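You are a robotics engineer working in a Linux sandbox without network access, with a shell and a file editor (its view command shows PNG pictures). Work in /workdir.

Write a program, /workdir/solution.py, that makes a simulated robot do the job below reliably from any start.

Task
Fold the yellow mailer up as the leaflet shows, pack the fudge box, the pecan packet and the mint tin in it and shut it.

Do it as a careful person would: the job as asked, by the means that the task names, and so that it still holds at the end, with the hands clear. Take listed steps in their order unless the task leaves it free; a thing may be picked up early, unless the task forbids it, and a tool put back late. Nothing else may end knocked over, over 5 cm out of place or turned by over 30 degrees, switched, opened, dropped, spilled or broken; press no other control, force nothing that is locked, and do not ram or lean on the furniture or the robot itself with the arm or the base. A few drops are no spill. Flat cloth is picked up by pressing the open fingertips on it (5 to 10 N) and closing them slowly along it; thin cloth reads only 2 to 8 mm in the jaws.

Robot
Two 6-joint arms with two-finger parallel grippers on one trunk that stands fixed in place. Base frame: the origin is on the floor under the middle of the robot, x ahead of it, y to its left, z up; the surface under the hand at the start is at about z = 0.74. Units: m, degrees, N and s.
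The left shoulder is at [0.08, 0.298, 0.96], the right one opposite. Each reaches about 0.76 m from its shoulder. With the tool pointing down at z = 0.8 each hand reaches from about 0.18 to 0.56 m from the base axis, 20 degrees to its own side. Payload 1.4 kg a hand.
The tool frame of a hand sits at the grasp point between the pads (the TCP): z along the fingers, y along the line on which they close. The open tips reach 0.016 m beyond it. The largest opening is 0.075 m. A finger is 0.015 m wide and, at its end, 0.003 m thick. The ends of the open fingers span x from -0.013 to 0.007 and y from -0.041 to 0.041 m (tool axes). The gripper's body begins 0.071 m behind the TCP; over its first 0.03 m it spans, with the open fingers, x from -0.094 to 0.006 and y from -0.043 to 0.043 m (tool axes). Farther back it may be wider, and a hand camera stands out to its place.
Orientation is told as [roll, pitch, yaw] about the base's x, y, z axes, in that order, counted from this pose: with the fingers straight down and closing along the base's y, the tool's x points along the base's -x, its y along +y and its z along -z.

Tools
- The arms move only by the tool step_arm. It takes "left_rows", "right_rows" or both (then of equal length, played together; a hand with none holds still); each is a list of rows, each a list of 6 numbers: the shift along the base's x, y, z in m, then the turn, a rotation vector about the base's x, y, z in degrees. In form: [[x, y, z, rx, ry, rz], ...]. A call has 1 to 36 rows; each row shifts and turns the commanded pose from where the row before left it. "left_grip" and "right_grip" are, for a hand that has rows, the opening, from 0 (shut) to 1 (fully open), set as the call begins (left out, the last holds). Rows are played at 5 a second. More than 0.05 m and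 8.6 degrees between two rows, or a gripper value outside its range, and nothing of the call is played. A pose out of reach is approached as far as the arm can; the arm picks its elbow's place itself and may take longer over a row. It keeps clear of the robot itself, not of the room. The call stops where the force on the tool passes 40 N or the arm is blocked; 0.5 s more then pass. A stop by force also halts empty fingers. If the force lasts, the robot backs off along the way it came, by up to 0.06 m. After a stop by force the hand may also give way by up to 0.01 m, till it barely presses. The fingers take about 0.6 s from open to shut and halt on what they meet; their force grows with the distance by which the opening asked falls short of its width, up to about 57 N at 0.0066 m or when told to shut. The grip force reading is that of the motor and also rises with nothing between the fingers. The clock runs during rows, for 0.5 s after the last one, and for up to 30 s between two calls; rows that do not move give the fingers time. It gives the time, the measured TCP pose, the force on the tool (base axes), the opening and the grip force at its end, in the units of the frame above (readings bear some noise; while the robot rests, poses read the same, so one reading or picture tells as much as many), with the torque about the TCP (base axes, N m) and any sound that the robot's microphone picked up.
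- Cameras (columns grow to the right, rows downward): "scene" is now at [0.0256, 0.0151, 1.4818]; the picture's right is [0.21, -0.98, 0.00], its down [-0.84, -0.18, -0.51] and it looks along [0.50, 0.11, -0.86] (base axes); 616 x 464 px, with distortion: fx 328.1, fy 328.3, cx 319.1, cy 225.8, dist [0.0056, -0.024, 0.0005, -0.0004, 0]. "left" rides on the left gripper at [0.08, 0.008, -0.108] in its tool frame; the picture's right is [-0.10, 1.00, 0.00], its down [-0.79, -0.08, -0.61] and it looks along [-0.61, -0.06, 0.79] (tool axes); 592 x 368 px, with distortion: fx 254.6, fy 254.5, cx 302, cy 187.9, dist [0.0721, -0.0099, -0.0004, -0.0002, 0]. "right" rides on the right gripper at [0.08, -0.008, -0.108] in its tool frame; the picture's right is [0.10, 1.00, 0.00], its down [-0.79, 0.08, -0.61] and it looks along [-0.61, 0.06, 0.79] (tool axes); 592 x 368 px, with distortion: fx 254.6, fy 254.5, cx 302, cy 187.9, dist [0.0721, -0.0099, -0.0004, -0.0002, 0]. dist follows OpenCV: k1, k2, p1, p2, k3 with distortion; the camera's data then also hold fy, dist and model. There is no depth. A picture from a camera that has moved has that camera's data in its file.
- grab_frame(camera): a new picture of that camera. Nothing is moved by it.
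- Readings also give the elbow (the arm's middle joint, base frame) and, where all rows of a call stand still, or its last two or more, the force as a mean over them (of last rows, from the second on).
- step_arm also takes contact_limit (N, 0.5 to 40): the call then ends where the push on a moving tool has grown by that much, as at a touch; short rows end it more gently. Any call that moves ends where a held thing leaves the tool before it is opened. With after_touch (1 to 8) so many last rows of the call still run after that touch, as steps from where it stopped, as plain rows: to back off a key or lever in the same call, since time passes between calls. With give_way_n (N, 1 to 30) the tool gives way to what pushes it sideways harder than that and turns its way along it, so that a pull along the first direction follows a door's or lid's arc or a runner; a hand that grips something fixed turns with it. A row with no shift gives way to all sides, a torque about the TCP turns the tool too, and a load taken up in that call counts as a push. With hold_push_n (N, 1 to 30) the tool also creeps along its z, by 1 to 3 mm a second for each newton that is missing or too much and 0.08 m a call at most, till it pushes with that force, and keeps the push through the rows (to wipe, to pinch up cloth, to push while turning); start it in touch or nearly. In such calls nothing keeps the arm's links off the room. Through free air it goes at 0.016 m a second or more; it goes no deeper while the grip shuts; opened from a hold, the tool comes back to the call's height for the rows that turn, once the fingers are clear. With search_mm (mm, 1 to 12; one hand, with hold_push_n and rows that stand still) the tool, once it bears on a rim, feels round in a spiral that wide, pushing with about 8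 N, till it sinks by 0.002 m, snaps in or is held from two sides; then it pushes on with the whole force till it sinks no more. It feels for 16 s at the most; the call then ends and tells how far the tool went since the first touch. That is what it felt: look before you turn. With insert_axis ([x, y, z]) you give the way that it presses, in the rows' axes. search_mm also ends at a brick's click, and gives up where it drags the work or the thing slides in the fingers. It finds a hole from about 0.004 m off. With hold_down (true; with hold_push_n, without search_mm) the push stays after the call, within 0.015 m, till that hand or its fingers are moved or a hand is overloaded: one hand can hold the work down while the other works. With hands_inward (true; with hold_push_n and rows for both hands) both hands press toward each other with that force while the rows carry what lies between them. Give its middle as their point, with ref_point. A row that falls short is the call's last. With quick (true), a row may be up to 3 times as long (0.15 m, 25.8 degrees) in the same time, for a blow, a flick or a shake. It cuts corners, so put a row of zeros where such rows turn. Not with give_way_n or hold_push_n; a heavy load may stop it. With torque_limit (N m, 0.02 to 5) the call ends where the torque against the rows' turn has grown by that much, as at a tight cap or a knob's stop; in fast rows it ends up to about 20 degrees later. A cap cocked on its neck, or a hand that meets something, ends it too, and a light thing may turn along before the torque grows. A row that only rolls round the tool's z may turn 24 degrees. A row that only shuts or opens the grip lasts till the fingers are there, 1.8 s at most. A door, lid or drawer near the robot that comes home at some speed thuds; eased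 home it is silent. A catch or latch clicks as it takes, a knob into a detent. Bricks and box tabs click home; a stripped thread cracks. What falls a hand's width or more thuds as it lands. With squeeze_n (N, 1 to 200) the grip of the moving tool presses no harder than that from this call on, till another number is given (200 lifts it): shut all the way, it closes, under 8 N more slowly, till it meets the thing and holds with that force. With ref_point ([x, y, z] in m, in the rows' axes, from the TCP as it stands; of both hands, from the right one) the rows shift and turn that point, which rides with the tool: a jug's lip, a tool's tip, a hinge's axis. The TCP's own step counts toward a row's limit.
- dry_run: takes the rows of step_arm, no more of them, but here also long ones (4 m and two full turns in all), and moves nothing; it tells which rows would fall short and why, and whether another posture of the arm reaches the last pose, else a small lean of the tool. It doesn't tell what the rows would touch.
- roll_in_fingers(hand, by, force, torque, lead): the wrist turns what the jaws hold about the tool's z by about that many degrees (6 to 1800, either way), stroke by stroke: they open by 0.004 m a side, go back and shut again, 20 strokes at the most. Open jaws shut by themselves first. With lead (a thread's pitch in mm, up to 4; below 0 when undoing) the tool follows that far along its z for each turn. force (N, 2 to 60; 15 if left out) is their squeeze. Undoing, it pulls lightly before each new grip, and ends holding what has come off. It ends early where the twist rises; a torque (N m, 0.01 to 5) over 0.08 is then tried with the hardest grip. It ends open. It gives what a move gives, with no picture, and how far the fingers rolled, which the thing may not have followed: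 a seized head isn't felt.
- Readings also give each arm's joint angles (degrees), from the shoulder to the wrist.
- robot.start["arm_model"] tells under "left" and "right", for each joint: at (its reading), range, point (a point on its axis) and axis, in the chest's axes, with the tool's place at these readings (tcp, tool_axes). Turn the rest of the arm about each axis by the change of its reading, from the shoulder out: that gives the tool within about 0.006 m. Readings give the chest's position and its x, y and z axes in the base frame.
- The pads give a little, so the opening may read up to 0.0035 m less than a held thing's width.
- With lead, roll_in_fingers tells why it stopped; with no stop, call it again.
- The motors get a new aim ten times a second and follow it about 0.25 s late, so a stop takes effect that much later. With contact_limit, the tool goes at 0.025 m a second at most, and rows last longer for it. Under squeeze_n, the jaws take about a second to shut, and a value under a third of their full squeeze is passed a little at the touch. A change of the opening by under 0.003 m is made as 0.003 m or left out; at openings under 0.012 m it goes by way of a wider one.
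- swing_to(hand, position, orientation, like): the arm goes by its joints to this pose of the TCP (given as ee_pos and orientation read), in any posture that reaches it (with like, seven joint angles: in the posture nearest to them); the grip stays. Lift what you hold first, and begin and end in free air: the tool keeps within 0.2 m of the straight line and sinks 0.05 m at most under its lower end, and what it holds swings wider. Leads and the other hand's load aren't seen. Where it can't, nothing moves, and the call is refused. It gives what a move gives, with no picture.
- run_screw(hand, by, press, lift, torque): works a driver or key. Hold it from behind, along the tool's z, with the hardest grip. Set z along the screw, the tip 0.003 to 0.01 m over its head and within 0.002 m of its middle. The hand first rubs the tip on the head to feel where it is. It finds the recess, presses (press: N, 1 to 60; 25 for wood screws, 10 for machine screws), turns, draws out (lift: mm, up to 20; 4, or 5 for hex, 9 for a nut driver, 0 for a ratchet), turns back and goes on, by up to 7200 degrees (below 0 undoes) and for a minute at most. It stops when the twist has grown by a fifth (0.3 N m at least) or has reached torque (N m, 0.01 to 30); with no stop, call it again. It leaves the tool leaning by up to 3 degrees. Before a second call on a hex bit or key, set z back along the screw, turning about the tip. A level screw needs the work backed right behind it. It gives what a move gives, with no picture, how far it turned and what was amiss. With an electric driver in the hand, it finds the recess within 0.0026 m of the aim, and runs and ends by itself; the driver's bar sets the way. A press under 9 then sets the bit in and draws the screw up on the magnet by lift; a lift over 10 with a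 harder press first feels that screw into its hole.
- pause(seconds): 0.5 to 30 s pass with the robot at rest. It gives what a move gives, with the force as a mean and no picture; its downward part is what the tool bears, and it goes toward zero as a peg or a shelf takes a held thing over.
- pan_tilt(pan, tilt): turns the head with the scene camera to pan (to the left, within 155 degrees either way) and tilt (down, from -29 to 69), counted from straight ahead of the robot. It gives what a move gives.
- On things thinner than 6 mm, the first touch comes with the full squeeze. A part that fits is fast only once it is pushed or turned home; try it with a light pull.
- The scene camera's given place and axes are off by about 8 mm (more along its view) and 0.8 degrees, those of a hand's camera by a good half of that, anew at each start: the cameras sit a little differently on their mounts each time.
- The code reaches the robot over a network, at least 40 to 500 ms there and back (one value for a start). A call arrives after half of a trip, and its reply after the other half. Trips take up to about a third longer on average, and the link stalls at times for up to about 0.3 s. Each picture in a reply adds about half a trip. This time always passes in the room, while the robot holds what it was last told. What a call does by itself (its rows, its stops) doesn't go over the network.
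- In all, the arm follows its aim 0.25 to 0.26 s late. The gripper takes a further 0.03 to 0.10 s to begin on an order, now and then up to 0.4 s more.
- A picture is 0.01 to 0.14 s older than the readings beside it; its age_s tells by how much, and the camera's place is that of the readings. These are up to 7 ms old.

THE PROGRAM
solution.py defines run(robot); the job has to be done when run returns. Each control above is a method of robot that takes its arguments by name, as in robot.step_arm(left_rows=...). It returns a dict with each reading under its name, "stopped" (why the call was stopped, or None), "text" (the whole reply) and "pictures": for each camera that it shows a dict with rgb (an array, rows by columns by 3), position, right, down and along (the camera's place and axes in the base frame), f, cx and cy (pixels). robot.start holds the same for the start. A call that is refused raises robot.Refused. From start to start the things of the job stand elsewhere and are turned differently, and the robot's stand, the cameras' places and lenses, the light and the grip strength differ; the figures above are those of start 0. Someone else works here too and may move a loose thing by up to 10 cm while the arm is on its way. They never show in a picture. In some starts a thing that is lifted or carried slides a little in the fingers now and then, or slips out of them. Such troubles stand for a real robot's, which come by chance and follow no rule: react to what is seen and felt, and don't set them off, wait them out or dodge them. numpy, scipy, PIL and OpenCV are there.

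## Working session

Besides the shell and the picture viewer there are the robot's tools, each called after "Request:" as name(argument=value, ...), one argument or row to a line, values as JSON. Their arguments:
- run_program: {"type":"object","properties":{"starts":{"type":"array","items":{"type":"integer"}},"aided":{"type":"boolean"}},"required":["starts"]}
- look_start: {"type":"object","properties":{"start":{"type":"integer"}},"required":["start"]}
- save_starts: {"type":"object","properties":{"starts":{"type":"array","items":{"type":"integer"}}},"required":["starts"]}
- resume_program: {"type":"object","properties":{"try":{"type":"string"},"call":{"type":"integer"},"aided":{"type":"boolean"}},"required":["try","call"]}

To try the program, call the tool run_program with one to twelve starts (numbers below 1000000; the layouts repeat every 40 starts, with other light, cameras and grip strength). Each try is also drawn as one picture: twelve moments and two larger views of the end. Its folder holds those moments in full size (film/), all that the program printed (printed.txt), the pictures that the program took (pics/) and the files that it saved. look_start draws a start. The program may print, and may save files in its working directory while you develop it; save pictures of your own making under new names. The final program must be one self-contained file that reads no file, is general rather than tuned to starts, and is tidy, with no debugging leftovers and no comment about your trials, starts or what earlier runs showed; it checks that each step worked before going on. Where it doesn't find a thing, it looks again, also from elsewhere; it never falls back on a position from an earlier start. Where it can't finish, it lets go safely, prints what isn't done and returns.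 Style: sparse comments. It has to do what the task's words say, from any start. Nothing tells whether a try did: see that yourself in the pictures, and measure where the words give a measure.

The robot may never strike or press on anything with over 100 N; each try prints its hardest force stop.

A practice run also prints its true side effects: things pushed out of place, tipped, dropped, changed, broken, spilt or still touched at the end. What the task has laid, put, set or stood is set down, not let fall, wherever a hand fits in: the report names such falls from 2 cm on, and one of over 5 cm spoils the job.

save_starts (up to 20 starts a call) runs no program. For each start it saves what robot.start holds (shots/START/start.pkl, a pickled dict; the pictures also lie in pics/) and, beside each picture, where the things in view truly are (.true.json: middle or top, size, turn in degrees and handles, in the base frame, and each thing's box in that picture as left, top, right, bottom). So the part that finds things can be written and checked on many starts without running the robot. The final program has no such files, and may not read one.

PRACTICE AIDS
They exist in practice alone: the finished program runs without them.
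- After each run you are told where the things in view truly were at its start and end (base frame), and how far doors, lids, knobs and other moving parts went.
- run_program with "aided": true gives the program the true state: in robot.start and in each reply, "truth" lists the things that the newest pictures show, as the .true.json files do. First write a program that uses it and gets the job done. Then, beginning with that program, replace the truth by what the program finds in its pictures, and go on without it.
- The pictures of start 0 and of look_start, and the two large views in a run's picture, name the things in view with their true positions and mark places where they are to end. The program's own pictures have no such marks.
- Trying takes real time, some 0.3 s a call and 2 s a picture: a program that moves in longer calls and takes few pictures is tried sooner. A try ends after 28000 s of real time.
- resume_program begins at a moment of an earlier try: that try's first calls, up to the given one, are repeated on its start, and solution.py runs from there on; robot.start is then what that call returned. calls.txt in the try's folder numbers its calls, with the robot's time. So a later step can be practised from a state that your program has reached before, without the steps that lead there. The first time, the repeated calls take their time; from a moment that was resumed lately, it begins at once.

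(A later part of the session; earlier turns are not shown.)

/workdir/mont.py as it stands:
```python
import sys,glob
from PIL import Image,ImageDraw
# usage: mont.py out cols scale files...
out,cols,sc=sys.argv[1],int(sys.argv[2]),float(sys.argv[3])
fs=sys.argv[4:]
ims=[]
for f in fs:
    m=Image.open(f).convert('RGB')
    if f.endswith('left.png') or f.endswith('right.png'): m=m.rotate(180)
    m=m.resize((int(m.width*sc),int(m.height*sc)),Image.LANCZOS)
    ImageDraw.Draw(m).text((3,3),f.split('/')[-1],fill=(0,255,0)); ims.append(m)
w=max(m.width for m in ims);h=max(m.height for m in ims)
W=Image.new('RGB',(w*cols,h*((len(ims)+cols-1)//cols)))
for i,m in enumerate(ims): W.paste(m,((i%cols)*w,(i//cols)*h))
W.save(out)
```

Request:
run_program(
  starts=[2017,2010,2013,2015,2016,2018,2019,2021,2023,2024,2026,2027],
)

```text
start 2017: the program ran to its end; ended at 1040 s after 537 calls; force stops 0; side effects: none; picture: runs/122_start2017/film.png
truly, at the start (base frame, m): yellow mailer middle [0.423, 0.134, 0.741], turned 55.0 degrees; fudge box middle [0.287, 0.399, 0.749], turned 51.0 degrees; yellow mailer inside top [0.42, 0.137, 0.743], turned 55.0 degrees; pecan packet middle [0.479, 0.461, 0.748], turned -28.0 degrees; mint tin middle [0.343, -0.254, 0.748], turned 67.0 degrees; yellow mailer left inner wall middle [0.31, -0.027, 0.741], turned to 0.0 degrees (shut 90.0, open 0.0); yellow mailer left wall top middle [0.33, 0.002, 0.741], turned to 0.0 degrees (shut 90.0, open 0.0); yellow mailer left back ear middle [0.288, 0.09, 0.741], turned to 0.0 degrees (shut 90.0, open 0.0); yellow mailer left outer wall middle [0.351, 0.031, 0.741], turned to -0.0 degrees (shut 90.0, open 0.0); yellow mailer right lid wing middle [0.344,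 0.32, 0.741], turned to 0.0 degrees (shut 90.0, open 0.0); yellow mailer left lid wing middle [0.222, 0.147, 0.741], turned to 0.0 degrees (shut 90.0, open 0.0); yellow mailer left front ear middle [0.427, -0.008, 0.741], turned to -0.0 degrees (shut 90.0, open 0.0); yellow mailer tuck flap middle [0.217, 0.28, 0.741], turned to -0.0 degrees (shut 90.0, open 0.0); yellow mailer lid middle [0.283, 0.233, 0.741], turned to -0.0 degrees (shut 90.0, open 0.0); yellow mailer right back ear middle [0.419, 0.276, 0.741], turned to 0.0 degrees (shut 90.0, open 0.0); yellow mailer back wall middle [0.352, 0.184, 0.741], turned to -0.0 degrees (shut 90.0, open 0.0)
truly, at the end (base frame, m): yellow mailer middle [0.447, 0.002, 0.741], turned -86.0 degrees; pecan packet middle [0.448, 0.002, 0.769], turned 4.0 degrees
truly, parts that move: yellow mailer left inner wall turns from 90 (shut) to 0 (open) degrees: 0 at the start, 0 to 111.3 on the way, 87.6 at the end; yellow mailer left wall top turns from 90 (shut) to 0 (open) degrees: 0 at the start, -2.9 to 98.8 on the way, 91.8 at the end; yellow mailer left back ear turns from 90 (shut) to 0 (open) degrees: 0 at the start, -15.8 to 146.6 on the way, 90 at the end; yellow mailer left outer wall turns from 90 (shut) to 0 (open) degrees: -0 at the start, -0.3 to 90.4 on the way, 89.6 at the end; yellow mailer right lid wing turns from 90 (shut) to 0 (open) degrees: 0 at the start, -0.4 to 94.8 on the way, 89 at the end; yellow mailer left lid wing turns from 90 (shut) to 0 (open) degrees: 0 at the start, -0.3 to 100.4 on the way, 89.1 at the end; yellow mailer left front ear turns from 90 (shut) to 0 (open) degrees: -0 at the start, -10.7 to 147.4 on the way, 89.5 at the end; yellow mailer tuck flap turns from 90 (shut) to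 0 (open) degrees: -0 at the start, -0 to 115.6 on the way, 88.1 at the end
The mailer is folded, packed and shut.

start 2010: the program ran to its end; ended at 984 s after 561 calls; force stops 0; side effects: none; picture: runs/122_start2010/film.png
truly, at the start (base frame, m): yellow mailer middle [0.457, 0.037, 0.741], turned -83.0 degrees; fudge box middle [0.641, 0.367, 0.749], turned -85.0 degrees; yellow mailer inside top [0.461, 0.038, 0.743], turned -83.0 degrees; pecan packet middle [0.54, 0.277, 0.748], turned 72.0 degrees; mint tin middle [0.457, -0.327, 0.748], turned -22.0 degrees; yellow mailer right front ear middle [0.386, -0.086, 0.741], turned to -0.0 degrees (shut 90.0, open 0.0); yellow mailer front wall middle [0.371, 0.027, 0.741], turned to 0.0 degrees (shut 90.0, open 0.0); yellow mailer right outer wall middle [0.472, -0.088, 0.741], turned to -0.0 degrees (shut 90.0, open 0.0); yellow mailer left front ear middle [0.359, 0.14, 0.741], turned to -0.0 degrees (shut 90.0, open 0.0); yellow mailer right wall top middle [0.476, -0.123, 0.741], turned to 0.0 degrees (shut 90.0, open 0.0); yellow mailer right inner wall middle [0.48, -0.158, 0.741], turned to 0.0 degrees (shut 90.0, open 0.0); yellow mailer left outer wall middle [0.442, 0.163, 0.741], turned to -0.0 degrees (shut 90.0, open 0.0); yellow mailer right back ear middle [0.555, -0.065, 0.741], turned to 0.0 degrees (shut 90.0, open 0.0); yellow mailer back wall middle [0.543, 0.048, 0.741], turned to -0.0 degrees (shut 90.0, open 0.0); yellow mailer left wall top middle [0.438, 0.198, 0.741], turned to 0.0 degrees (shut 90.0, open 0.0); yellow mailer left inner wall middle [0.434, 0.233, 0.741], turned to 0.0 degrees (shut 90.0, open 0.0)
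truly, at the end (base frame, m): yellow mailer middle [0.448, 0.007, 0.741], turned -86.0 degrees; pecan packet middle [0.45, 0.004, 0.769], turned -176.0 degrees
truly, parts that move: yellow mailer right front ear turns from 90 (shut) to 0 (open) degrees: -0 at the start, -5.8 to 148 on the way, 89.5 at the end; yellow mailer front wall turns from 90 (shut) to 0 (open) degrees: 0 at the start, -0.3 to 140.8 on the way, 89.3 at the end; yellow mailer right outer wall turns from 90 (shut) to 0 (open) degrees: -0 at the start, -2.2 to 90.5 on the way, 89.6 at the end; yellow mailer left front ear turns from 90 (shut) to 0 (open) degrees: -0 at the start, -15.5 to 148.1 on the way, 75.2 at the end; yellow mailer right wall top turns from 90 (shut) to 0 (open) degrees: 0 at the start, -2.7 to 99.2 on the way, 92.8 at the end; yellow mailer right inner wall turns from 90 (shut) to 0 (open) degrees: 0 at the start, 0 to 105.7 on the way, 86.5 at the end; yellow mailer left outer wall turns from 90 (shut) to 0 (open) degrees: -0 at the start, -0.8 to 90.5 on the way, 89.6 at the end; yellow mailer right back ear turns from 90 (shut) to 0 (open) degrees: 0 at the start, -5 to 144.9 on the way, 89.5 at the end
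The mailer is folded, packed and shut.

start 2013: the program ran to its end; ended at 1137 s after 572 calls; force stops 1, the hardest at 40 N; side effects: none; picture: runs/122_start2013/film.png
truly, at the start (base frame, m): yellow mailer middle [0.433, -0.024, 0.741], turned -77.0 degrees; fudge box middle [0.474, 0.325, 0.749], turned 24.0 degrees; yellow mailer inside top [0.437, -0.023, 0.743], turned -77.0 degrees; pecan packet middle [0.586, 0.284, 0.748], turned 68.0 degrees; mint tin middle [0.445, -0.349, 0.748], turned 52.0 degrees; yellow mailer front wall middle [0.349, -0.043, 0.741], turned to 0.0 degrees (shut 90.0, open 0.0); yellow mailer right front ear middle [0.375, -0.154, 0.741], turned to -0.0 degrees (shut 90.0, open 0.0); yellow mailer right outer wall middle [0.461, -0.147, 0.741], turned to -0.0 degrees (shut 90.0, open 0.0); yellow mailer left front ear middle [0.325, 0.068, 0.741], turned to -0.0 degrees (shut 90.0, open 0.0); yellow mailer right wall top middle [0.469, -0.182, 0.741], turned to 0.0 degrees (shut 90.0, open 0.0); yellow mailer right inner wall middle [0.476, -0.217, 0.741], turned to 0.0 degrees (shut 90.0, open 0.0); yellow mailer left outer wall middle [0.405, 0.099, 0.741], turned to -0.0 degrees (shut 90.0, open 0.0); yellow mailer back wall middle [0.518, -0.005, 0.741], turned to -0.0 degrees (shut 90.0, open 0.0); yellow mailer right back ear middle [0.541, -0.117, 0.741], turned to 0.0 degrees (shut 90.0, open 0.0); yellow mailer left wall top middle [0.397, 0.134, 0.741], turned to 0.0 degrees (shut 90.0, open 0.0); yellow mailer left back ear middle [0.491, 0.105, 0.741], turned to 0.0 degrees (shut 90.0, open 0.0)
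truly, at the end (base frame, m): yellow mailer middle [0.447, 0.004, 0.741], turned -83.0 degrees; pecan packet middle [0.452, 0.001, 0.769], turned -173.0 degrees
truly, parts that move: yellow mailer front wall turns from 90 (shut) to 0 (open) degrees: 0 at the start, -0.3 to 141.1 on the way, 89.3 at the end; yellow mailer right front ear turns from 90 (shut) to 0 (open) degrees: -0 at the start, -10 to 145 on the way, 89.5 at the end; yellow mailer right outer wall turns from 90 (shut) to 0 (open) degrees: -0 at the start, -0.5 to 90.4 on the way, 89.6 at the end; yellow mailer left front ear turns from 90 (shut) to 0 (open) degrees: -0 at the start, -6.1 to 152.7 on the way, 89.5 at the end; yellow mailer right wall top turns from 90 (shut) to 0 (open) degrees: 0 at the start, -3.5 to 99.3 on the way, 92.8 at the end; yellow mailer right inner wall turns from 90 (shut) to 0 (open) degrees: 0 at the start, 0 to 104.1 on the way, 86.6 at the end; yellow mailer left outer wall turns from 90 (shut) to 0 (open) degrees: -0 at the start, -2.2 to 90.4 on the way, 89.6 at the end; yellow mailer back wall turns from 90 (shut) to 0 (open) degrees: -0 at the start, -0.5 to 139.7 on the way, 91 at the end
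The mailer is folded, packed and shut.

start 2015: the program ran to its end; ended at 605 s after 317 calls; force stops 0; side effects: none; picture: runs/122_start2015/film.png
truly, at the start (base frame, m): yellow mailer middle [0.391, 0.081, 0.741], turned -109.0 degrees; fudge box middle [0.444, 0.404, 0.749], turned -116.0 degrees; yellow mailer inside top [0.395, 0.08, 0.743], turned -109.0 degrees; pecan packet middle [0.596, 0.313, 0.748], turned 91.0 degrees; mint tin middle [0.407, -0.189, 0.748], turned 35.0 degrees; yellow mailer right front ear middle [0.274, 0.001, 0.741], turned to -0.0 degrees (shut 90.0, open 0.0); yellow mailer left front ear middle [0.347, 0.216, 0.741], turned to -0.0 degrees (shut 90.0, open 0.0); yellow mailer right outer wall middle [0.351, -0.038, 0.741], turned to -0.0 degrees (shut 90.0, open 0.0); yellow mailer right wall top middle [0.339, -0.072, 0.741], turned to 0.0 degrees (shut 90.0, open 0.0); yellow mailer right inner wall middle [0.328, -0.106, 0.741], turned to 0.0 degrees (shut 90.0, open 0.0); yellow mailer left outer wall middle [0.431, 0.201, 0.741], turned to -0.0 degrees (shut 90.0, open 0.0); yellow mailer front wall middle [0.309, 0.109, 0.741], turned to 0.0 degrees (shut 90.0, open 0.0); yellow mailer left wall top middle [0.443, 0.235, 0.741], turned to 0.0 degrees (shut 90.0, open 0.0); yellow mailer left inner wall middle [0.454, 0.268, 0.741], turned to 0.0 degrees (shut 90.0, open 0.0); yellow mailer right back ear middle [0.435, -0.054, 0.741], turned to 0.0 degrees (shut 90.0, open 0.0); yellow mailer left back ear middle [0.508, 0.162, 0.741], turned to 0.0 degrees (shut 90.0, open 0.0)
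truly, at the end (base frame, m): yellow mailer middle [0.347, -0.04, 0.785], turned -72.0 degrees; fudge box middle [0.444, 0.404, 0.749], turned -116.0 degrees; yellow mailer inside top [0.35, -0.039, 0.782], turned -72.0 degrees; pecan packet middle [0.597, 0.315, 0.748], turned 92.0 degrees; mint tin middle [0.41, -0.376, 0.748], turned 21.0 degrees; yellow mailer left inner wall middle [0.34, 0.14, 0.821], turned to 28.4 degrees (shut 90.0, open 0.0); yellow mailer right front ear middle [0.38, -0.13, 0.838], turned to 76.1 degrees (shut 90.0, open 0.0); yellow mailer right inner wall middle [0.456, -0.167, 0.835], turned to 16.6 degrees (shut 90.0, open 0.0); yellow mailer right wall top middle [0.428, -0.16, 0.816], turned to 0.7 degrees (shut 90.0, open 0.0); yellow mailer right outer wall middle [0.4, -0.144, 0.799], turned to 48.7 degrees (shut 90.0, open 0.0); yellow mailer left wall top middle [0.323, 0.115, 0.803], turned to 3.3 degrees (shut 90.0, open 0.0); yellow mailer left outer wall middle [0.321, 0.08, 0.794], turned to 26.6 degrees (shut 90.0, open 0.0); yellow mailer front wall middle [0.335, -0.044, 0.853], turned to 74.9 degrees (shut 90.0, open 0.0); yellow mailer left front ear middle [0.322, 0.054, 0.838], turned to 72.9 degrees (shut 90.0, open 0.0)
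truly, parts that move: yellow mailer right front ear turns from 90 (shut) to 0 (open) degrees: -0 at the start, -6.5 to 148.8 on the way, 76.1 at the end; yellow mailer left front ear turns from 90 (shut) to 0 (open) degrees: -0 at the start, -15.3 to 151.9 on the way, 72.9 at the end; yellow mailer right outer wall turns from 90 (shut) to 0 (open) degrees: -0 at the start, -2.5 to 90.4 on the way, 48.7 at the end; yellow mailer right wall top turns from 90 (shut) to 0 (open) degrees: 0 at the start, -4.2 to 5.1 on the way, 0.7 at the end; yellow mailer right inner wall turns from 90 (shut) to 0 (open) degrees: 0 at the start, -0.1 to 45.8 on the way, 16.6 at the end; yellow mailer left outer wall turns from 90 (shut) to 0 (open) degrees: -0 at the start, -1.9 to 72.7 on the way, 26.6 at the end; yellow mailer front wall turns from 90 (shut) to 0 (open) degrees: 0 at the start, -0.7 to 140.5 on the way, 74.9 at the end; yellow mailer left wall top turns from 90 (shut) to 0 (open) degrees: 0 at the start, -3.5 to 14.3 on the way, 3.3 at the end
Stopped: the mailer has moved. Not done: lock the left side, lock the right side, bring the box within reach, pack the fudge box, pack the pecan packet, pack the mint tin, fold the wings in, tuck the flap in and shut the lid.

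start 2016: the program ran to its end; ended at 1050 s after 566 calls; force stops 0; side effects: none; picture: runs/122_start2016/film.png
truly, at the start (base frame, m): yellow mailer middle [0.435, 0.135, 0.741], turned -106.0 degrees; fudge box middle [0.362, 0.515, 0.749], turned 42.0 degrees; yellow mailer inside top [0.439, 0.134, 0.743], turned -106.0 degrees; pecan packet middle [0.305, 0.357, 0.748], turned 73.0 degrees; mint tin middle [0.465, -0.201, 0.748], turned 70.0 degrees; yellow mailer right front ear middle [0.323, 0.049, 0.741], turned to -0.0 degrees (shut 90.0, open 0.0); yellow mailer left front ear middle [0.384, 0.268, 0.741], turned to -0.0 degrees (shut 90.0, open 0.0); yellow mailer right wall top middle [0.392, -0.021, 0.741], turned to 0.0 degrees (shut 90.0, open 0.0); yellow mailer right inner wall middle [0.382, -0.055, 0.741], turned to 0.0 degrees (shut 90.0, open 0.0); yellow mailer right outer wall middle [0.401, 0.014, 0.741], turned to -0.0 degrees (shut 90.0, open 0.0); yellow mailer left wall top middle [0.479, 0.291, 0.741], turned to 0.0 degrees (shut 90.0, open 0.0); yellow mailer left inner wall middle [0.488, 0.325, 0.741], turned to 0.0 degrees (shut 90.0, open 0.0); yellow mailer front wall middle [0.352, 0.158, 0.741], turned to 0.0 degrees (shut 90.0, open 0.0); yellow mailer left outer wall middle [0.469, 0.257, 0.741], turned to -0.0 degrees (shut 90.0, open 0.0); yellow mailer right back ear middle [0.487, 0.003, 0.741], turned to 0.0 degrees (shut 90.0, open 0.0); yellow mailer back wall middle [0.519, 0.112, 0.741], turned to -0.0 degrees (shut 90.0, open 0.0)
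truly, at the end (base frame, m): yellow mailer middle [0.453, 0.028, 0.741], turned -83.0 degrees; pecan packet middle [0.456, 0.029, 0.769], turned 7.0 degrees; mint tin middle [0.461, 0.035, 0.786], turned 9.0 degrees
truly, parts that move: yellow mailer right front ear turns from 90 (shut) to 0 (open) degrees: -0 at the start, -5.6 to 141.6 on the way, 89.5 at the end; yellow mailer left front ear turns from 90 (shut) to 0 (open) degrees: -0 at the start, -14.6 to 150 on the way, 89.5 at the end; yellow mailer right wall top turns from 90 (shut) to 0 (open) degrees: 0 at the start, -3.2 to 99 on the way, 92.6 at the end; yellow mailer right inner wall turns from 90 (shut) to 0 (open) degrees: 0 at the start, -0.1 to 105.8 on the way, 86.7 at the end; yellow mailer right outer wall turns from 90 (shut) to 0 (open) degrees: -0 at the start, -1.9 to 90.4 on the way, 89.6 at the end; yellow mailer left wall top turns from 90 (shut) to 0 (open) degrees: 0 at the start, -3.8 to 99.2 on the way, 92.3 at the end; yellow mailer left inner wall turns from 90 (shut) to 0 (open) degrees: 0 at the start, 0 to 111.1 on the way, 87.1 at the end; yellow mailer front wall turns from 90 (shut) to 0 (open) degrees: 0 at the start, -0.6 to 140.5 on the way, 89.3 at the end
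The mailer is folded, packed and shut.

start 2018: the program ran to its end; ended at 1036 s after 581 calls; force stops 0; side effects: none; picture: runs/122_start2018/film.png
truly, at the start (base frame, m): yellow mailer middle [0.327, -0.004, 0.741], turned -119.0 degrees; fudge box middle [0.384, 0.444, 0.749], turned -22.0 degrees; yellow mailer inside top [0.331, -0.006, 0.743], turned -119.0 degrees; pecan packet middle [0.547, 0.346, 0.748], turned -24.0 degrees; mint tin middle [0.401, -0.345, 0.748], turned 93.0 degrees; yellow mailer front wall middle [0.251, 0.038, 0.741], turned to 0.0 degrees (shut 90.0, open 0.0); yellow mailer right front ear middle [0.198, -0.063, 0.741], turned to -0.0 degrees (shut 90.0, open 0.0); yellow mailer right outer wall middle [0.267, -0.114, 0.741], turned to -0.0 degrees (shut 90.0, open 0.0); yellow mailer right wall top middle [0.25, -0.146, 0.741], turned to 0.0 degrees (shut 90.0, open 0.0); yellow mailer back wall middle [0.403, -0.045, 0.741], turned to -0.0 degrees (shut 90.0, open 0.0); yellow mailer right back ear middle [0.348, -0.144, 0.741], turned to 0.0 degrees (shut 90.0, open 0.0); yellow mailer right inner wall middle [0.233, -0.177, 0.741], turned to 0.0 degrees (shut 90.0, open 0.0); yellow mailer left front ear middle [0.307, 0.137, 0.741], turned to -0.0 degrees (shut 90.0, open 0.0); yellow mailer left outer wall middle [0.387, 0.107, 0.741], turned to -0.0 degrees (shut 90.0, open 0.0); yellow mailer left back ear middle [0.456, 0.056, 0.741], turned to 0.0 degrees (shut 90.0, open 0.0); yellow mailer left wall top middle [0.404, 0.139, 0.741], turned to 0.0 degrees (shut 90.0, open 0.0)
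truly, at the end (base frame, m): yellow mailer middle [0.441, -0.012, 0.741], turned -88.0 degrees; pecan packet middle [0.44, -0.014, 0.769], turned 1.0 degrees
truly, parts that move: yellow mailer front wall turns from 90 (shut) to 0 (open) degrees: 0 at the start, -0.5 to 140.2 on the way, 89.3 at the end; yellow mailer right front ear turns from 90 (shut) to 0 (open) degrees: -0 at the start, -16.6 to 152.2 on the way, 89.5 at the end; yellow mailer right outer wall turns from 90 (shut) to 0 (open) degrees: -0 at the start, -0.6 to 90.4 on the way, 89.6 at the end; yellow mailer right wall top turns from 90 (shut) to 0 (open) degrees: 0 at the start, -3.3 to 99.4 on the way, 92.7 at the end; yellow mailer back wall turns from 90 (shut) to 0 (open) degrees: -0 at the start, -0.4 to 139.8 on the way, 91 at the end; yellow mailer right back ear turns from 90 (shut) to 0 (open) degrees: 0 at the start, -4.8 to 145.3 on the way, 89.5 at the end; yellow mailer right inner wall turns from 90 (shut) to 0 (open) degrees: 0 at the start, -0.3 to 106 on the way, 86.5 at the end; yellow mailer left front ear turns from 90 (shut) to 0 (open) degrees: -0 at the start, -5.2 to 148.6 on the way, 89.5 at the end
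The mailer is folded, packed and shut.

start 2019: the program ran to its end; ended at 1189 s after 537 calls; force stops 0; side effects: none; picture: runs/122_start2019/film.png
truly, at the start (base frame, m): yellow mailer middle [0.54, -0.058, 0.741], turned 119.0 degrees; fudge box middle [0.407, 0.368, 0.749], turned 127.0 degrees; yellow mailer inside top [0.536, -0.06, 0.743], turned 119.0 degrees; pecan packet middle [0.342, 0.258, 0.748], turned 10.0 degrees; mint tin middle [0.399, -0.381, 0.748], turned 41.0 degrees; yellow mailer right inner wall middle [0.445, 0.115, 0.741], turned to 0.0 degrees (shut 90.0, open 0.0); yellow mailer right wall top middle [0.462, 0.084, 0.741], turned to 0.0 degrees (shut 90.0, open 0.0); yellow mailer right back ear middle [0.411, 0.001, 0.741], turned to 0.0 degrees (shut 90.0, open 0.0); yellow mailer right lid wing middle [0.339, -0.047, 0.741], turned to 0.0 degrees (shut 90.0, open 0.0); yellow mailer right outer wall middle [0.48, 0.052, 0.741], turned to -0.0 degrees (shut 90.0, open 0.0); yellow mailer right front ear middle [0.56, 0.083, 0.741], turned to -0.0 degrees (shut 90.0, open 0.0); yellow mailer back wall middle [0.464, -0.1, 0.741], turned to -0.0 degrees (shut 90.0, open 0.0); yellow mailer lid middle [0.389, -0.14, 0.741], turned to -0.0 degrees (shut 90.0, open 0.0); yellow mailer left lid wing middle [0.44, -0.233, 0.741], turned to 0.0 degrees (shut 90.0, open 0.0); yellow mailer tuck flap middle [0.318, -0.179, 0.741], turned to -0.0 degrees (shut 90.0, open 0.0); yellow mailer front wall middle [0.616, -0.017, 0.741], turned to 0.0 degrees (shut 90.0, open 0.0)
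truly, at the end (base frame, m): pecan packet middle [0.453, 0.003, 0.769], turned 2.0 degrees; mint tin middle [0.448, 0.009, 0.786], turned 3.0 degrees
truly, parts that move: yellow mailer right inner wall turns from 90 (shut) to 0 (open) degrees: 0 at the start, 0 to 107.8 on the way, 86.5 at the end; yellow mailer right wall top turns from 90 (shut) to 0 (open) degrees: 0 at the start, -3.2 to 99.2 on the way, 92.7 at the end; yellow mailer right back ear turns from 90 (shut) to 0 (open) degrees: 0 at the start, -5.1 to 144.6 on the way, 89.5 at the end; yellow mailer right lid wing turns from 90 (shut) to 0 (open) degrees: 0 at the start, 0 to 94.5 on the way, 89 at the end; yellow mailer right outer wall turns from 90 (shut) to 0 (open) degrees: -0 at the start, -1.4 to 90.4 on the way, 89.6 at the end; yellow mailer right front ear turns from 90 (shut) to 0 (open) degrees: -0 at the start, -11.8 to 146.3 on the way, 89.5 at the end; yellow mailer back wall turns from 90 (shut) to 0 (open) degrees: -0 at the start, -0.3 to 139.9 on the way, 91 at the end; yellow mailer lid turns from 90 (shut) to 0 (open) degrees: -0 at the start, -1.7 to 91.5 on the way, 91.5 at the end
The mailer is folded, packed and shut.

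start 2021: the program ran to its end; ended at 965 s after 542 calls; force stops 0; side effects: none; picture: runs/122_start2021/film.png
truly, at the start (base frame, m): yellow mailer middle [0.441, 0.031, 0.741], turned -105.0 degrees; fudge box middle [0.411, 0.408, 0.749], turned 101.0 degrees; yellow mailer inside top [0.444, 0.03, 0.743], turned -105.0 degrees; pecan packet middle [0.609, 0.298, 0.748], turned 125.0 degrees; mint tin middle [0.5, -0.311, 0.748], turned 60.0 degrees; yellow mailer right front ear middle [0.328, -0.056, 0.741], turned to -0.0 degrees (shut 90.0, open 0.0); yellow mailer left front ear middle [0.389, 0.163, 0.741], turned to -0.0 degrees (shut 90.0, open 0.0); yellow mailer front wall middle [0.357, 0.054, 0.741], turned to 0.0 degrees (shut 90.0, open 0.0); yellow mailer right outer wall middle [0.407, -0.09, 0.741], turned to -0.0 degrees (shut 90.0, open 0.0); yellow mailer right wall top middle [0.398, -0.125, 0.741], turned to 0.0 degrees (shut 90.0, open 0.0); yellow mailer left wall top middle [0.483, 0.187, 0.741], turned to 0.0 degrees (shut 90.0, open 0.0); yellow mailer left outer wall middle [0.474, 0.153, 0.741], turned to -0.0 degrees (shut 90.0, open 0.0); yellow mailer right inner wall middle [0.389, -0.159, 0.741], turned to 0.0 degrees (shut 90.0, open 0.0); yellow mailer left inner wall middle [0.493, 0.221, 0.741], turned to 0.0 degrees (shut 90.0, open 0.0); yellow mailer right back ear middle [0.493, -0.101, 0.741], turned to 0.0 degrees (shut 90.0, open 0.0); yellow mailer left back ear middle [0.553, 0.118, 0.741], turned to 0.0 degrees (shut 90.0, open 0.0)
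truly, at the end (base frame, m): yellow mailer middle [0.452, 0.003, 0.741], turned -86.0 degrees; pecan packet middle [0.45, 0.003, 0.769], turned -175.0 degrees
truly, parts that move: yellow mailer right front ear turns from 90 (shut) to 0 (open) degrees: -0 at the start, -16 to 146.7 on the way, 89.5 at the end; yellow mailer left front ear turns from 90 (shut) to 0 (open) degrees: -0 at the start, -6 to 152.3 on the way, 89.5 at the end; yellow mailer front wall turns from 90 (shut) to 0 (open) degrees: 0 at the start, -1.1 to 141.2 on the way, 89.3 at the end; yellow mailer right outer wall turns from 90 (shut) to 0 (open) degrees: -0 at the start, -0.6 to 90.5 on the way, 89.6 at the end; yellow mailer right wall top turns from 90 (shut) to 0 (open) degrees: 0 at the start, -2.5 to 99.2 on the way, 92.9 at the end; yellow mailer left wall top turns from 90 (shut) to 0 (open) degrees: 0 at the start, -2.9 to 99.1 on the way, 92.6 at the end; yellow mailer left outer wall turns from 90 (shut) to 0 (open) degrees: -0 at the start, -2.2 to 90.5 on the way, 89.6 at the end; yellow mailer right inner wall turns from 90 (shut) to 0 (open) degrees: 0 at the start, -0.1 to 107.1 on the way, 86.5 at the end
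The mailer is folded, packed and shut.

start 2023: the program ran to its end; ended at 1036 s after 563 calls; force stops 0; side effects: none; picture: runs/122_start2023/film.png
truly, at the start (base frame, m): yellow mailer middle [0.434, 0.005, 0.741], turned -94.0 degrees; fudge box middle [0.313, 0.367, 0.749], turned 44.0 degrees; yellow mailer inside top [0.438, 0.005, 0.743], turned -94.0 degrees; pecan packet middle [0.575, 0.275, 0.748], turned 125.0 degrees; mint tin middle [0.409, -0.323, 0.748], turned -47.0 degrees; yellow mailer right front ear middle [0.342, -0.103, 0.741], turned to -0.0 degrees (shut 90.0, open 0.0); yellow mailer left front ear middle [0.357, 0.124, 0.741], turned to -0.0 degrees (shut 90.0, open 0.0); yellow mailer front wall middle [0.348, 0.011, 0.741], turned to 0.0 degrees (shut 90.0, open 0.0); yellow mailer left wall top middle [0.445, 0.167, 0.741], turned to 0.0 degrees (shut 90.0, open 0.0); yellow mailer left inner wall middle [0.447, 0.202, 0.741], turned to 0.0 degrees (shut 90.0, open 0.0); yellow mailer left outer wall middle [0.442, 0.131, 0.741], turned to -0.0 degrees (shut 90.0, open 0.0); yellow mailer right outer wall middle [0.426, -0.121, 0.741], turned to -0.0 degrees (shut 90.0, open 0.0); yellow mailer right wall top middle [0.423, -0.156, 0.741], turned to 0.0 degrees (shut 90.0, open 0.0); yellow mailer right inner wall middle [0.421, -0.192, 0.741], turned to 0.0 degrees (shut 90.0, open 0.0); yellow mailer left back ear middle [0.526, 0.113, 0.741], turned to 0.0 degrees (shut 90.0, open 0.0); yellow mailer right back ear middle [0.511, -0.114, 0.741], turned to 0.0 degrees (shut 90.0, open 0.0)
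truly, at the end (base frame, m): yellow mailer middle [0.441, 0.001, 0.741], turned -85.0 degrees; pecan packet middle [0.442, 0.0, 0.769], turned -175.0 degrees
truly, parts that move: yellow mailer right front ear turns from 90 (shut) to 0 (open) degrees: -0 at the start, -16.1 to 145.8 on the way, 89.5 at the end; yellow mailer left front ear turns from 90 (shut) to 0 (open) degrees: -0 at the start, -6.1 to 149.9 on the way, 89.5 at the end; yellow mailer front wall turns from 90 (shut) to 0 (open) degrees: 0 at the start, -0.2 to 141.3 on the way, 89.3 at the end; yellow mailer left wall top turns from 90 (shut) to 0 (open) degrees: 0 at the start, -3.6 to 99 on the way, 92.2 at the end; yellow mailer left inner wall turns from 90 (shut) to 0 (open) degrees: 0 at the start, 0 to 111.2 on the way, 87.2 at the end; yellow mailer left outer wall turns from 90 (shut) to 0 (open) degrees: -0 at the start, -2.2 to 90.4 on the way, 89.6 at the end; yellow mailer right outer wall turns from 90 (shut) to 0 (open) degrees: -0 at the start, -0.7 to 90.4 on the way, 89.6 at the end; yellow mailer right wall top turns from 90 (shut) to 0 (open) degrees: 0 at the start, -3.7 to 99.2 on the way, 92.5 at the end
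The mailer is folded, packed and shut.

start 2024: the program ran to its end; ended at 1023 s after 567 calls; force stops 1, the hardest at 40 N; side effects: none; picture: runs/122_start2024/film.png
truly, at the start (base frame, m): yellow mailer middle [0.348, -0.051, 0.741], turned -104.0 degrees; fudge box middle [0.468, 0.293, 0.749], turned 37.0 degrees; yellow mailer inside top [0.352, -0.052, 0.743], turned -104.0 degrees; pecan packet middle [0.61, 0.172, 0.748], turned 67.0 degrees; mint tin middle [0.417, -0.289, 0.748], turned -164.0 degrees; yellow mailer left front ear middle [0.292, 0.08, 0.741], turned to -0.0 degrees (shut 90.0, open 0.0); yellow mailer right outer wall middle [0.319, -0.173, 0.741], turned to -0.0 degrees (shut 90.0, open 0.0); yellow mailer left wall top middle [0.386, 0.106, 0.741], turned to 0.0 degrees (shut 90.0, open 0.0); yellow mailer left outer wall middle [0.378, 0.071, 0.741], turned to -0.0 degrees (shut 90.0, open 0.0); yellow mailer right front ear middle [0.239, -0.142, 0.741], turned to -0.0 degrees (shut 90.0, open 0.0); yellow mailer left inner wall middle [0.395, 0.141, 0.741], turned to 0.0 degrees (shut 90.0, open 0.0); yellow mailer front wall middle [0.264, -0.031, 0.741], turned to 0.0 degrees (shut 90.0, open 0.0); yellow mailer right wall top middle [0.31, -0.208, 0.741], turned to 0.0 degrees (shut 90.0, open 0.0); yellow mailer right back ear middle [0.404, -0.182, 0.741], turned to 0.0 degrees (shut 90.0, open 0.0); yellow mailer back wall middle [0.433, -0.071, 0.741], turned to -0.0 degrees (shut 90.0, open 0.0); yellow mailer right inner wall middle [0.302, -0.243, 0.741], turned to 0.0 degrees (shut 90.0, open 0.0)
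truly, at the end (base frame, m): yellow mailer middle [0.448, -0.009, 0.741], turned -87.0 degrees; pecan packet middle [0.444, -0.012, 0.769], turned -177.0 degrees
truly, parts that move: yellow mailer left front ear turns from 90 (shut) to 0 (open) degrees: -0 at the start, -5.2 to 152.9 on the way, 89.5 at the end; yellow mailer right outer wall turns from 90 (shut) to 0 (open) degrees: -0 at the start, -2.4 to 90.4 on the way, 89.6 at the end; yellow mailer left wall top turns from 90 (shut) to 0 (open) degrees: 0 at the start, -2.9 to 99.1 on the way, 92.5 at the end; yellow mailer left outer wall turns from 90 (shut) to 0 (open) degrees: -0 at the start, -1.8 to 90.5 on the way, 89.6 at the end; yellow mailer right front ear turns from 90 (shut) to 0 (open) degrees: -0 at the start, -17.4 to 150.2 on the way, 89.5 at the end; yellow mailer left inner wall turns from 90 (shut) to 0 (open) degrees: 0 at the start, 0 to 111.2 on the way, 86.9 at the end; yellow mailer front wall turns from 90 (shut) to 0 (open) degrees: 0 at the start, -0.5 to 140.2 on the way, 89.3 at the end; yellow mailer right wall top turns from 90 (shut) to 0 (open) degrees: 0 at the start, -4.2 to 99.3 on the way, 92.6 at the end
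The mailer is folded, packed and shut.

start 2026: the program ran to its end; ended at 1097 s after 586 calls; force stops 0; side effects: none; picture: runs/122_start2026/film.png
truly, at the start (base frame, m): yellow mailer middle [0.459, 0.011, 0.741], turned -81.0 degrees; fudge box middle [0.357, 0.375, 0.749], turned 67.0 degrees; yellow mailer inside top [0.463, 0.012, 0.743], turned -81.0 degrees; pecan packet middle [0.597, 0.281, 0.748], turned 152.0 degrees; mint tin middle [0.531, -0.309, 0.748], turned 48.0 degrees; yellow mailer right front ear middle [0.393, -0.115, 0.741], turned to -0.0 degrees (shut 90.0, open 0.0); yellow mailer left inner wall middle [0.428, 0.206, 0.741], turned to 0.0 degrees (shut 90.0, open 0.0); yellow mailer left front ear middle [0.357, 0.11, 0.741], turned to -0.0 degrees (shut 90.0, open 0.0); yellow mailer left wall top middle [0.433, 0.171, 0.741], turned to 0.0 degrees (shut 90.0, open 0.0); yellow mailer front wall middle [0.374, -0.003, 0.741], turned to 0.0 degrees (shut 90.0, open 0.0); yellow mailer left outer wall middle [0.439, 0.135, 0.741], turned to -0.0 degrees (shut 90.0, open 0.0); yellow mailer right outer wall middle [0.479, -0.113, 0.741], turned to -0.0 degrees (shut 90.0, open 0.0); yellow mailer right wall top middle [0.485, -0.149, 0.741], turned to 0.0 degrees (shut 90.0, open 0.0); yellow mailer right inner wall middle [0.49, -0.184, 0.741], turned to 0.0 degrees (shut 90.0, open 0.0); yellow mailer left back ear middle [0.525, 0.137, 0.741], turned to 0.0 degrees (shut 90.0, open 0.0); yellow mailer right back ear middle [0.561, -0.088, 0.741], turned to 0.0 degrees (shut 90.0, open 0.0)
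truly, at the end (base frame, m): yellow mailer middle [0.419, -0.01, 0.741], turned -79.0 degrees; pecan packet middle [0.422, -0.012, 0.769], turned -170.0 degrees; yellow mailer left wall top middle [0.402, 0.079, 0.806], turned to 92.4 degrees (shut 90.0, open 0.0)
truly, parts that move: yellow mailer right front ear turns from 90 (shut) to 0 (open) degrees: -0 at the start, -8.6 to 145.8 on the way, 89.5 at the end; yellow mailer left inner wall turns from 90 (shut) to 0 (open) degrees: 0 at the start, 0 to 111.1 on the way, 87 at the end; yellow mailer left front ear turns from 90 (shut) to 0 (open) degrees: -0 at the start, -5.8 to 148.4 on the way, 89.5 at the end; yellow mailer left wall top turns from 90 (shut) to 0 (open) degrees: 0 at the start, -3.8 to 99.1 on the way, 92.4 at the end; yellow mailer front wall turns from 90 (shut) to 0 (open) degrees: 0 at the start, 0 to 140.9 on the way, 89.2 at the end; yellow mailer left outer wall turns from 90 (shut) to 0 (open) degrees: -0 at the start, -2.2 to 90.4 on the way, 89.6 at the end; yellow mailer right outer wall turns from 90 (shut) to 0 (open) degrees: -0 at the start, -1.1 to 90.4 on the way, 89.6 at the end; yellow mailer right wall top turns from 90 (shut) to 0 (open) degrees: 0 at the start, -3 to 99.2 on the way, 92.9 at the end
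The mailer is folded, packed and shut.

start 2027: the program ran to its end; ended at 944 s after 520 calls; force stops 0; side effects: none; picture: runs/122_start2027/film.png
truly, at the start (base frame, m): yellow mailer middle [0.482, -0.096, 0.741], turned 91.0 degrees; fudge box middle [0.387, 0.159, 0.749], turned -87.0 degrees; yellow mailer inside top [0.478, -0.096, 0.743], turned 91.0 degrees; pecan packet middle [0.601, 0.139, 0.748], turned 174.0 degrees; mint tin middle [0.295, -0.337, 0.748], turned -126.0 degrees; yellow mailer left lid wing middle [0.312, -0.205, 0.741], turned to 0.0 degrees (shut 90.0, open 0.0); yellow mailer lid middle [0.311, -0.099, 0.741], turned to -0.0 degrees (shut 90.0, open 0.0); yellow mailer tuck flap middle [0.229, -0.1, 0.741], turned to -0.0 degrees (shut 90.0, open 0.0); yellow mailer left back ear middle [0.399, -0.211, 0.741], turned to 0.0 degrees (shut 90.0, open 0.0); yellow mailer back wall middle [0.395, -0.097, 0.741], turned to -0.0 degrees (shut 90.0, open 0.0); yellow mailer right lid wing middle [0.309, 0.007, 0.741], turned to 0.0 degrees (shut 90.0, open 0.0); yellow mailer left outer wall middle [0.484, -0.222, 0.741], turned to -0.0 degrees (shut 90.0, open 0.0); yellow mailer left wall top middle [0.485, -0.258, 0.741], turned to 0.0 degrees (shut 90.0, open 0.0); yellow mailer right back ear middle [0.395, 0.017, 0.741], turned to 0.0 degrees (shut 90.0, open 0.0); yellow mailer left inner wall middle [0.486, -0.293, 0.741], turned to 0.0 degrees (shut 90.0, open 0.0); yellow mailer right outer wall middle [0.48, 0.03, 0.741], turned to -0.0 degrees (shut 90.0, open 0.0)
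truly, at the end (base frame, m): yellow mailer middle [0.44, 0.009, 0.741], turned -88.0 degrees; pecan packet middle [0.441, 0.007, 0.769], turned -179.0 degrees; mint tin middle [0.446, 0.012, 0.786], turned -177.0 degrees; yellow mailer left wall top middle [0.438, 0.099, 0.806], turned to 91.9 degrees (shut 90.0, open 0.0); yellow mailer left lid wing middle [0.433, 0.091, 0.812], turned to 88.4 degrees (shut 90.0, open 0.0)
truly, parts that move: yellow mailer left lid wing turns from 90 (shut) to 0 (open) degrees: 0 at the start, 0 to 98.7 on the way, 88.4 at the end; yellow mailer lid turns from 90 (shut) to 0 (open) degrees: -0 at the start, -1.9 to 87.1 on the way, 59.3 at the end; yellow mailer tuck flap turns from 90 (shut) to 0 (open) degrees: -0 at the start, -0 to 1.2 on the way, 1.2 at the end; yellow mailer left back ear turns from 90 (shut) to 0 (open) degrees: 0 at the start, -5.5 to 143.9 on the way, 89.5 at the end; yellow mailer back wall turns from 90 (shut) to 0 (open) degrees: -0 at the start, -0.3 to 140.4 on the way, 91.2 at the end; yellow mailer right lid wing turns from 90 (shut) to 0 (open) degrees: 0 at the start, 0 to 94.1 on the way, 88.4 at the end; yellow mailer left outer wall turns from 90 (shut) to 0 (open) degrees: -0 at the start, -1 to 90.5 on the way, 89.6 at the end; yellow mailer left wall top turns from 90 (shut) to 0 (open) degrees: 0 at the start, -2.9 to 99.3 on the way, 91.9 at the end
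Stopped: stopped in row 18 (left hand): the arm was blocked; the commanded pose is now the measured one. Not done: tuck the flap in and shut the lid.
```

```bash
cd /workdir; for s in 2015 2027 2010 2013 2024; do echo == $s; grep -vE "^[0-9]+ [0-9.]+ s [a-z_]+$" runs/122_start$s/calls.txt | head; done; ls runs/122_start2015/pics | grep png | tail -22 | tr '\n' ' '; echo; ls runs/122_start2027/pics | grep png | tail -12 | tr '\n' ' '; echo; tail -45 runs/122_start2027/calls.txt | tr '\n' ';'; python3 mont.py tmp/m.png 2 0.75 runs/122_start2015/film.png runs/122_start2027/film.png
```

```text
== 2015
== 2027
== 2010
== 2013
== 2024
235_scene.png 242_scene.png 255_scene.png 257_scene.png 263_scene.png 279_scene.png 286_scene.png 293_scene.png 300_scene.png 310_scene.png 324_scene.png 326_scene.png 328_scene.png 330_scene.png 332_scene.png 334_scene.png 336_scene.png 338_scene.png 340_scene.png 342_scene.png 344_scene.png 346_scene.png 
489_scene.png 490_scene.png 491_scene.png 495_right.png 507_scene.png 508_scene.png 512_right.png 519_scene.png 527_scene.png 528_scene.png 530_scene.png 548_scene.png 
476 850.6 s step_arm;477 850.7 s grab_frame;478 853.1 s step_arm;479 854.2 s step_arm;480 855.2 s step_arm;481 856.6 s step_arm;482 860.8 s step_arm;483 861.8 s step_arm;484 862.0 s grab_frame;485 865.1 s step_arm;486 867.9 s step_arm;487 869.1 s step_arm;488 871.3 s step_arm;489 872.8 s step_arm;490 875.8 s step_arm;491 878.5 s step_arm;492 878.6 s grab_frame;493 879.0 s grab_frame;494 883.3 s step_arm;495 883.4 s grab_frame;496 884.5 s swing_to;497 885.4 s swing_to;498 887.2 s step_arm;499 889.0 s step_arm;500 892.1 s step_arm;501 894.9 s step_arm;502 898.8 s step_arm;503 899.8 s step_arm;504 901.4 s step_arm;505 905.0 s step_arm;506 910.3 s step_arm;507 912.1 s step_arm;508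 913.5 s step_arm;509 917.3 s step_arm;510 920.4 s step_arm;511 923.6 s step_arm;512 927.2 s step_arm;513 927.3 s grab_frame;514 933.6 s step_arm;515 934.6 s step_arm;516 936.3 s step_arm;517 937.5 s step_arm;518 938.8 s step_arm;519 943.6 s step_arm;520 944.4 s step_arm;
```

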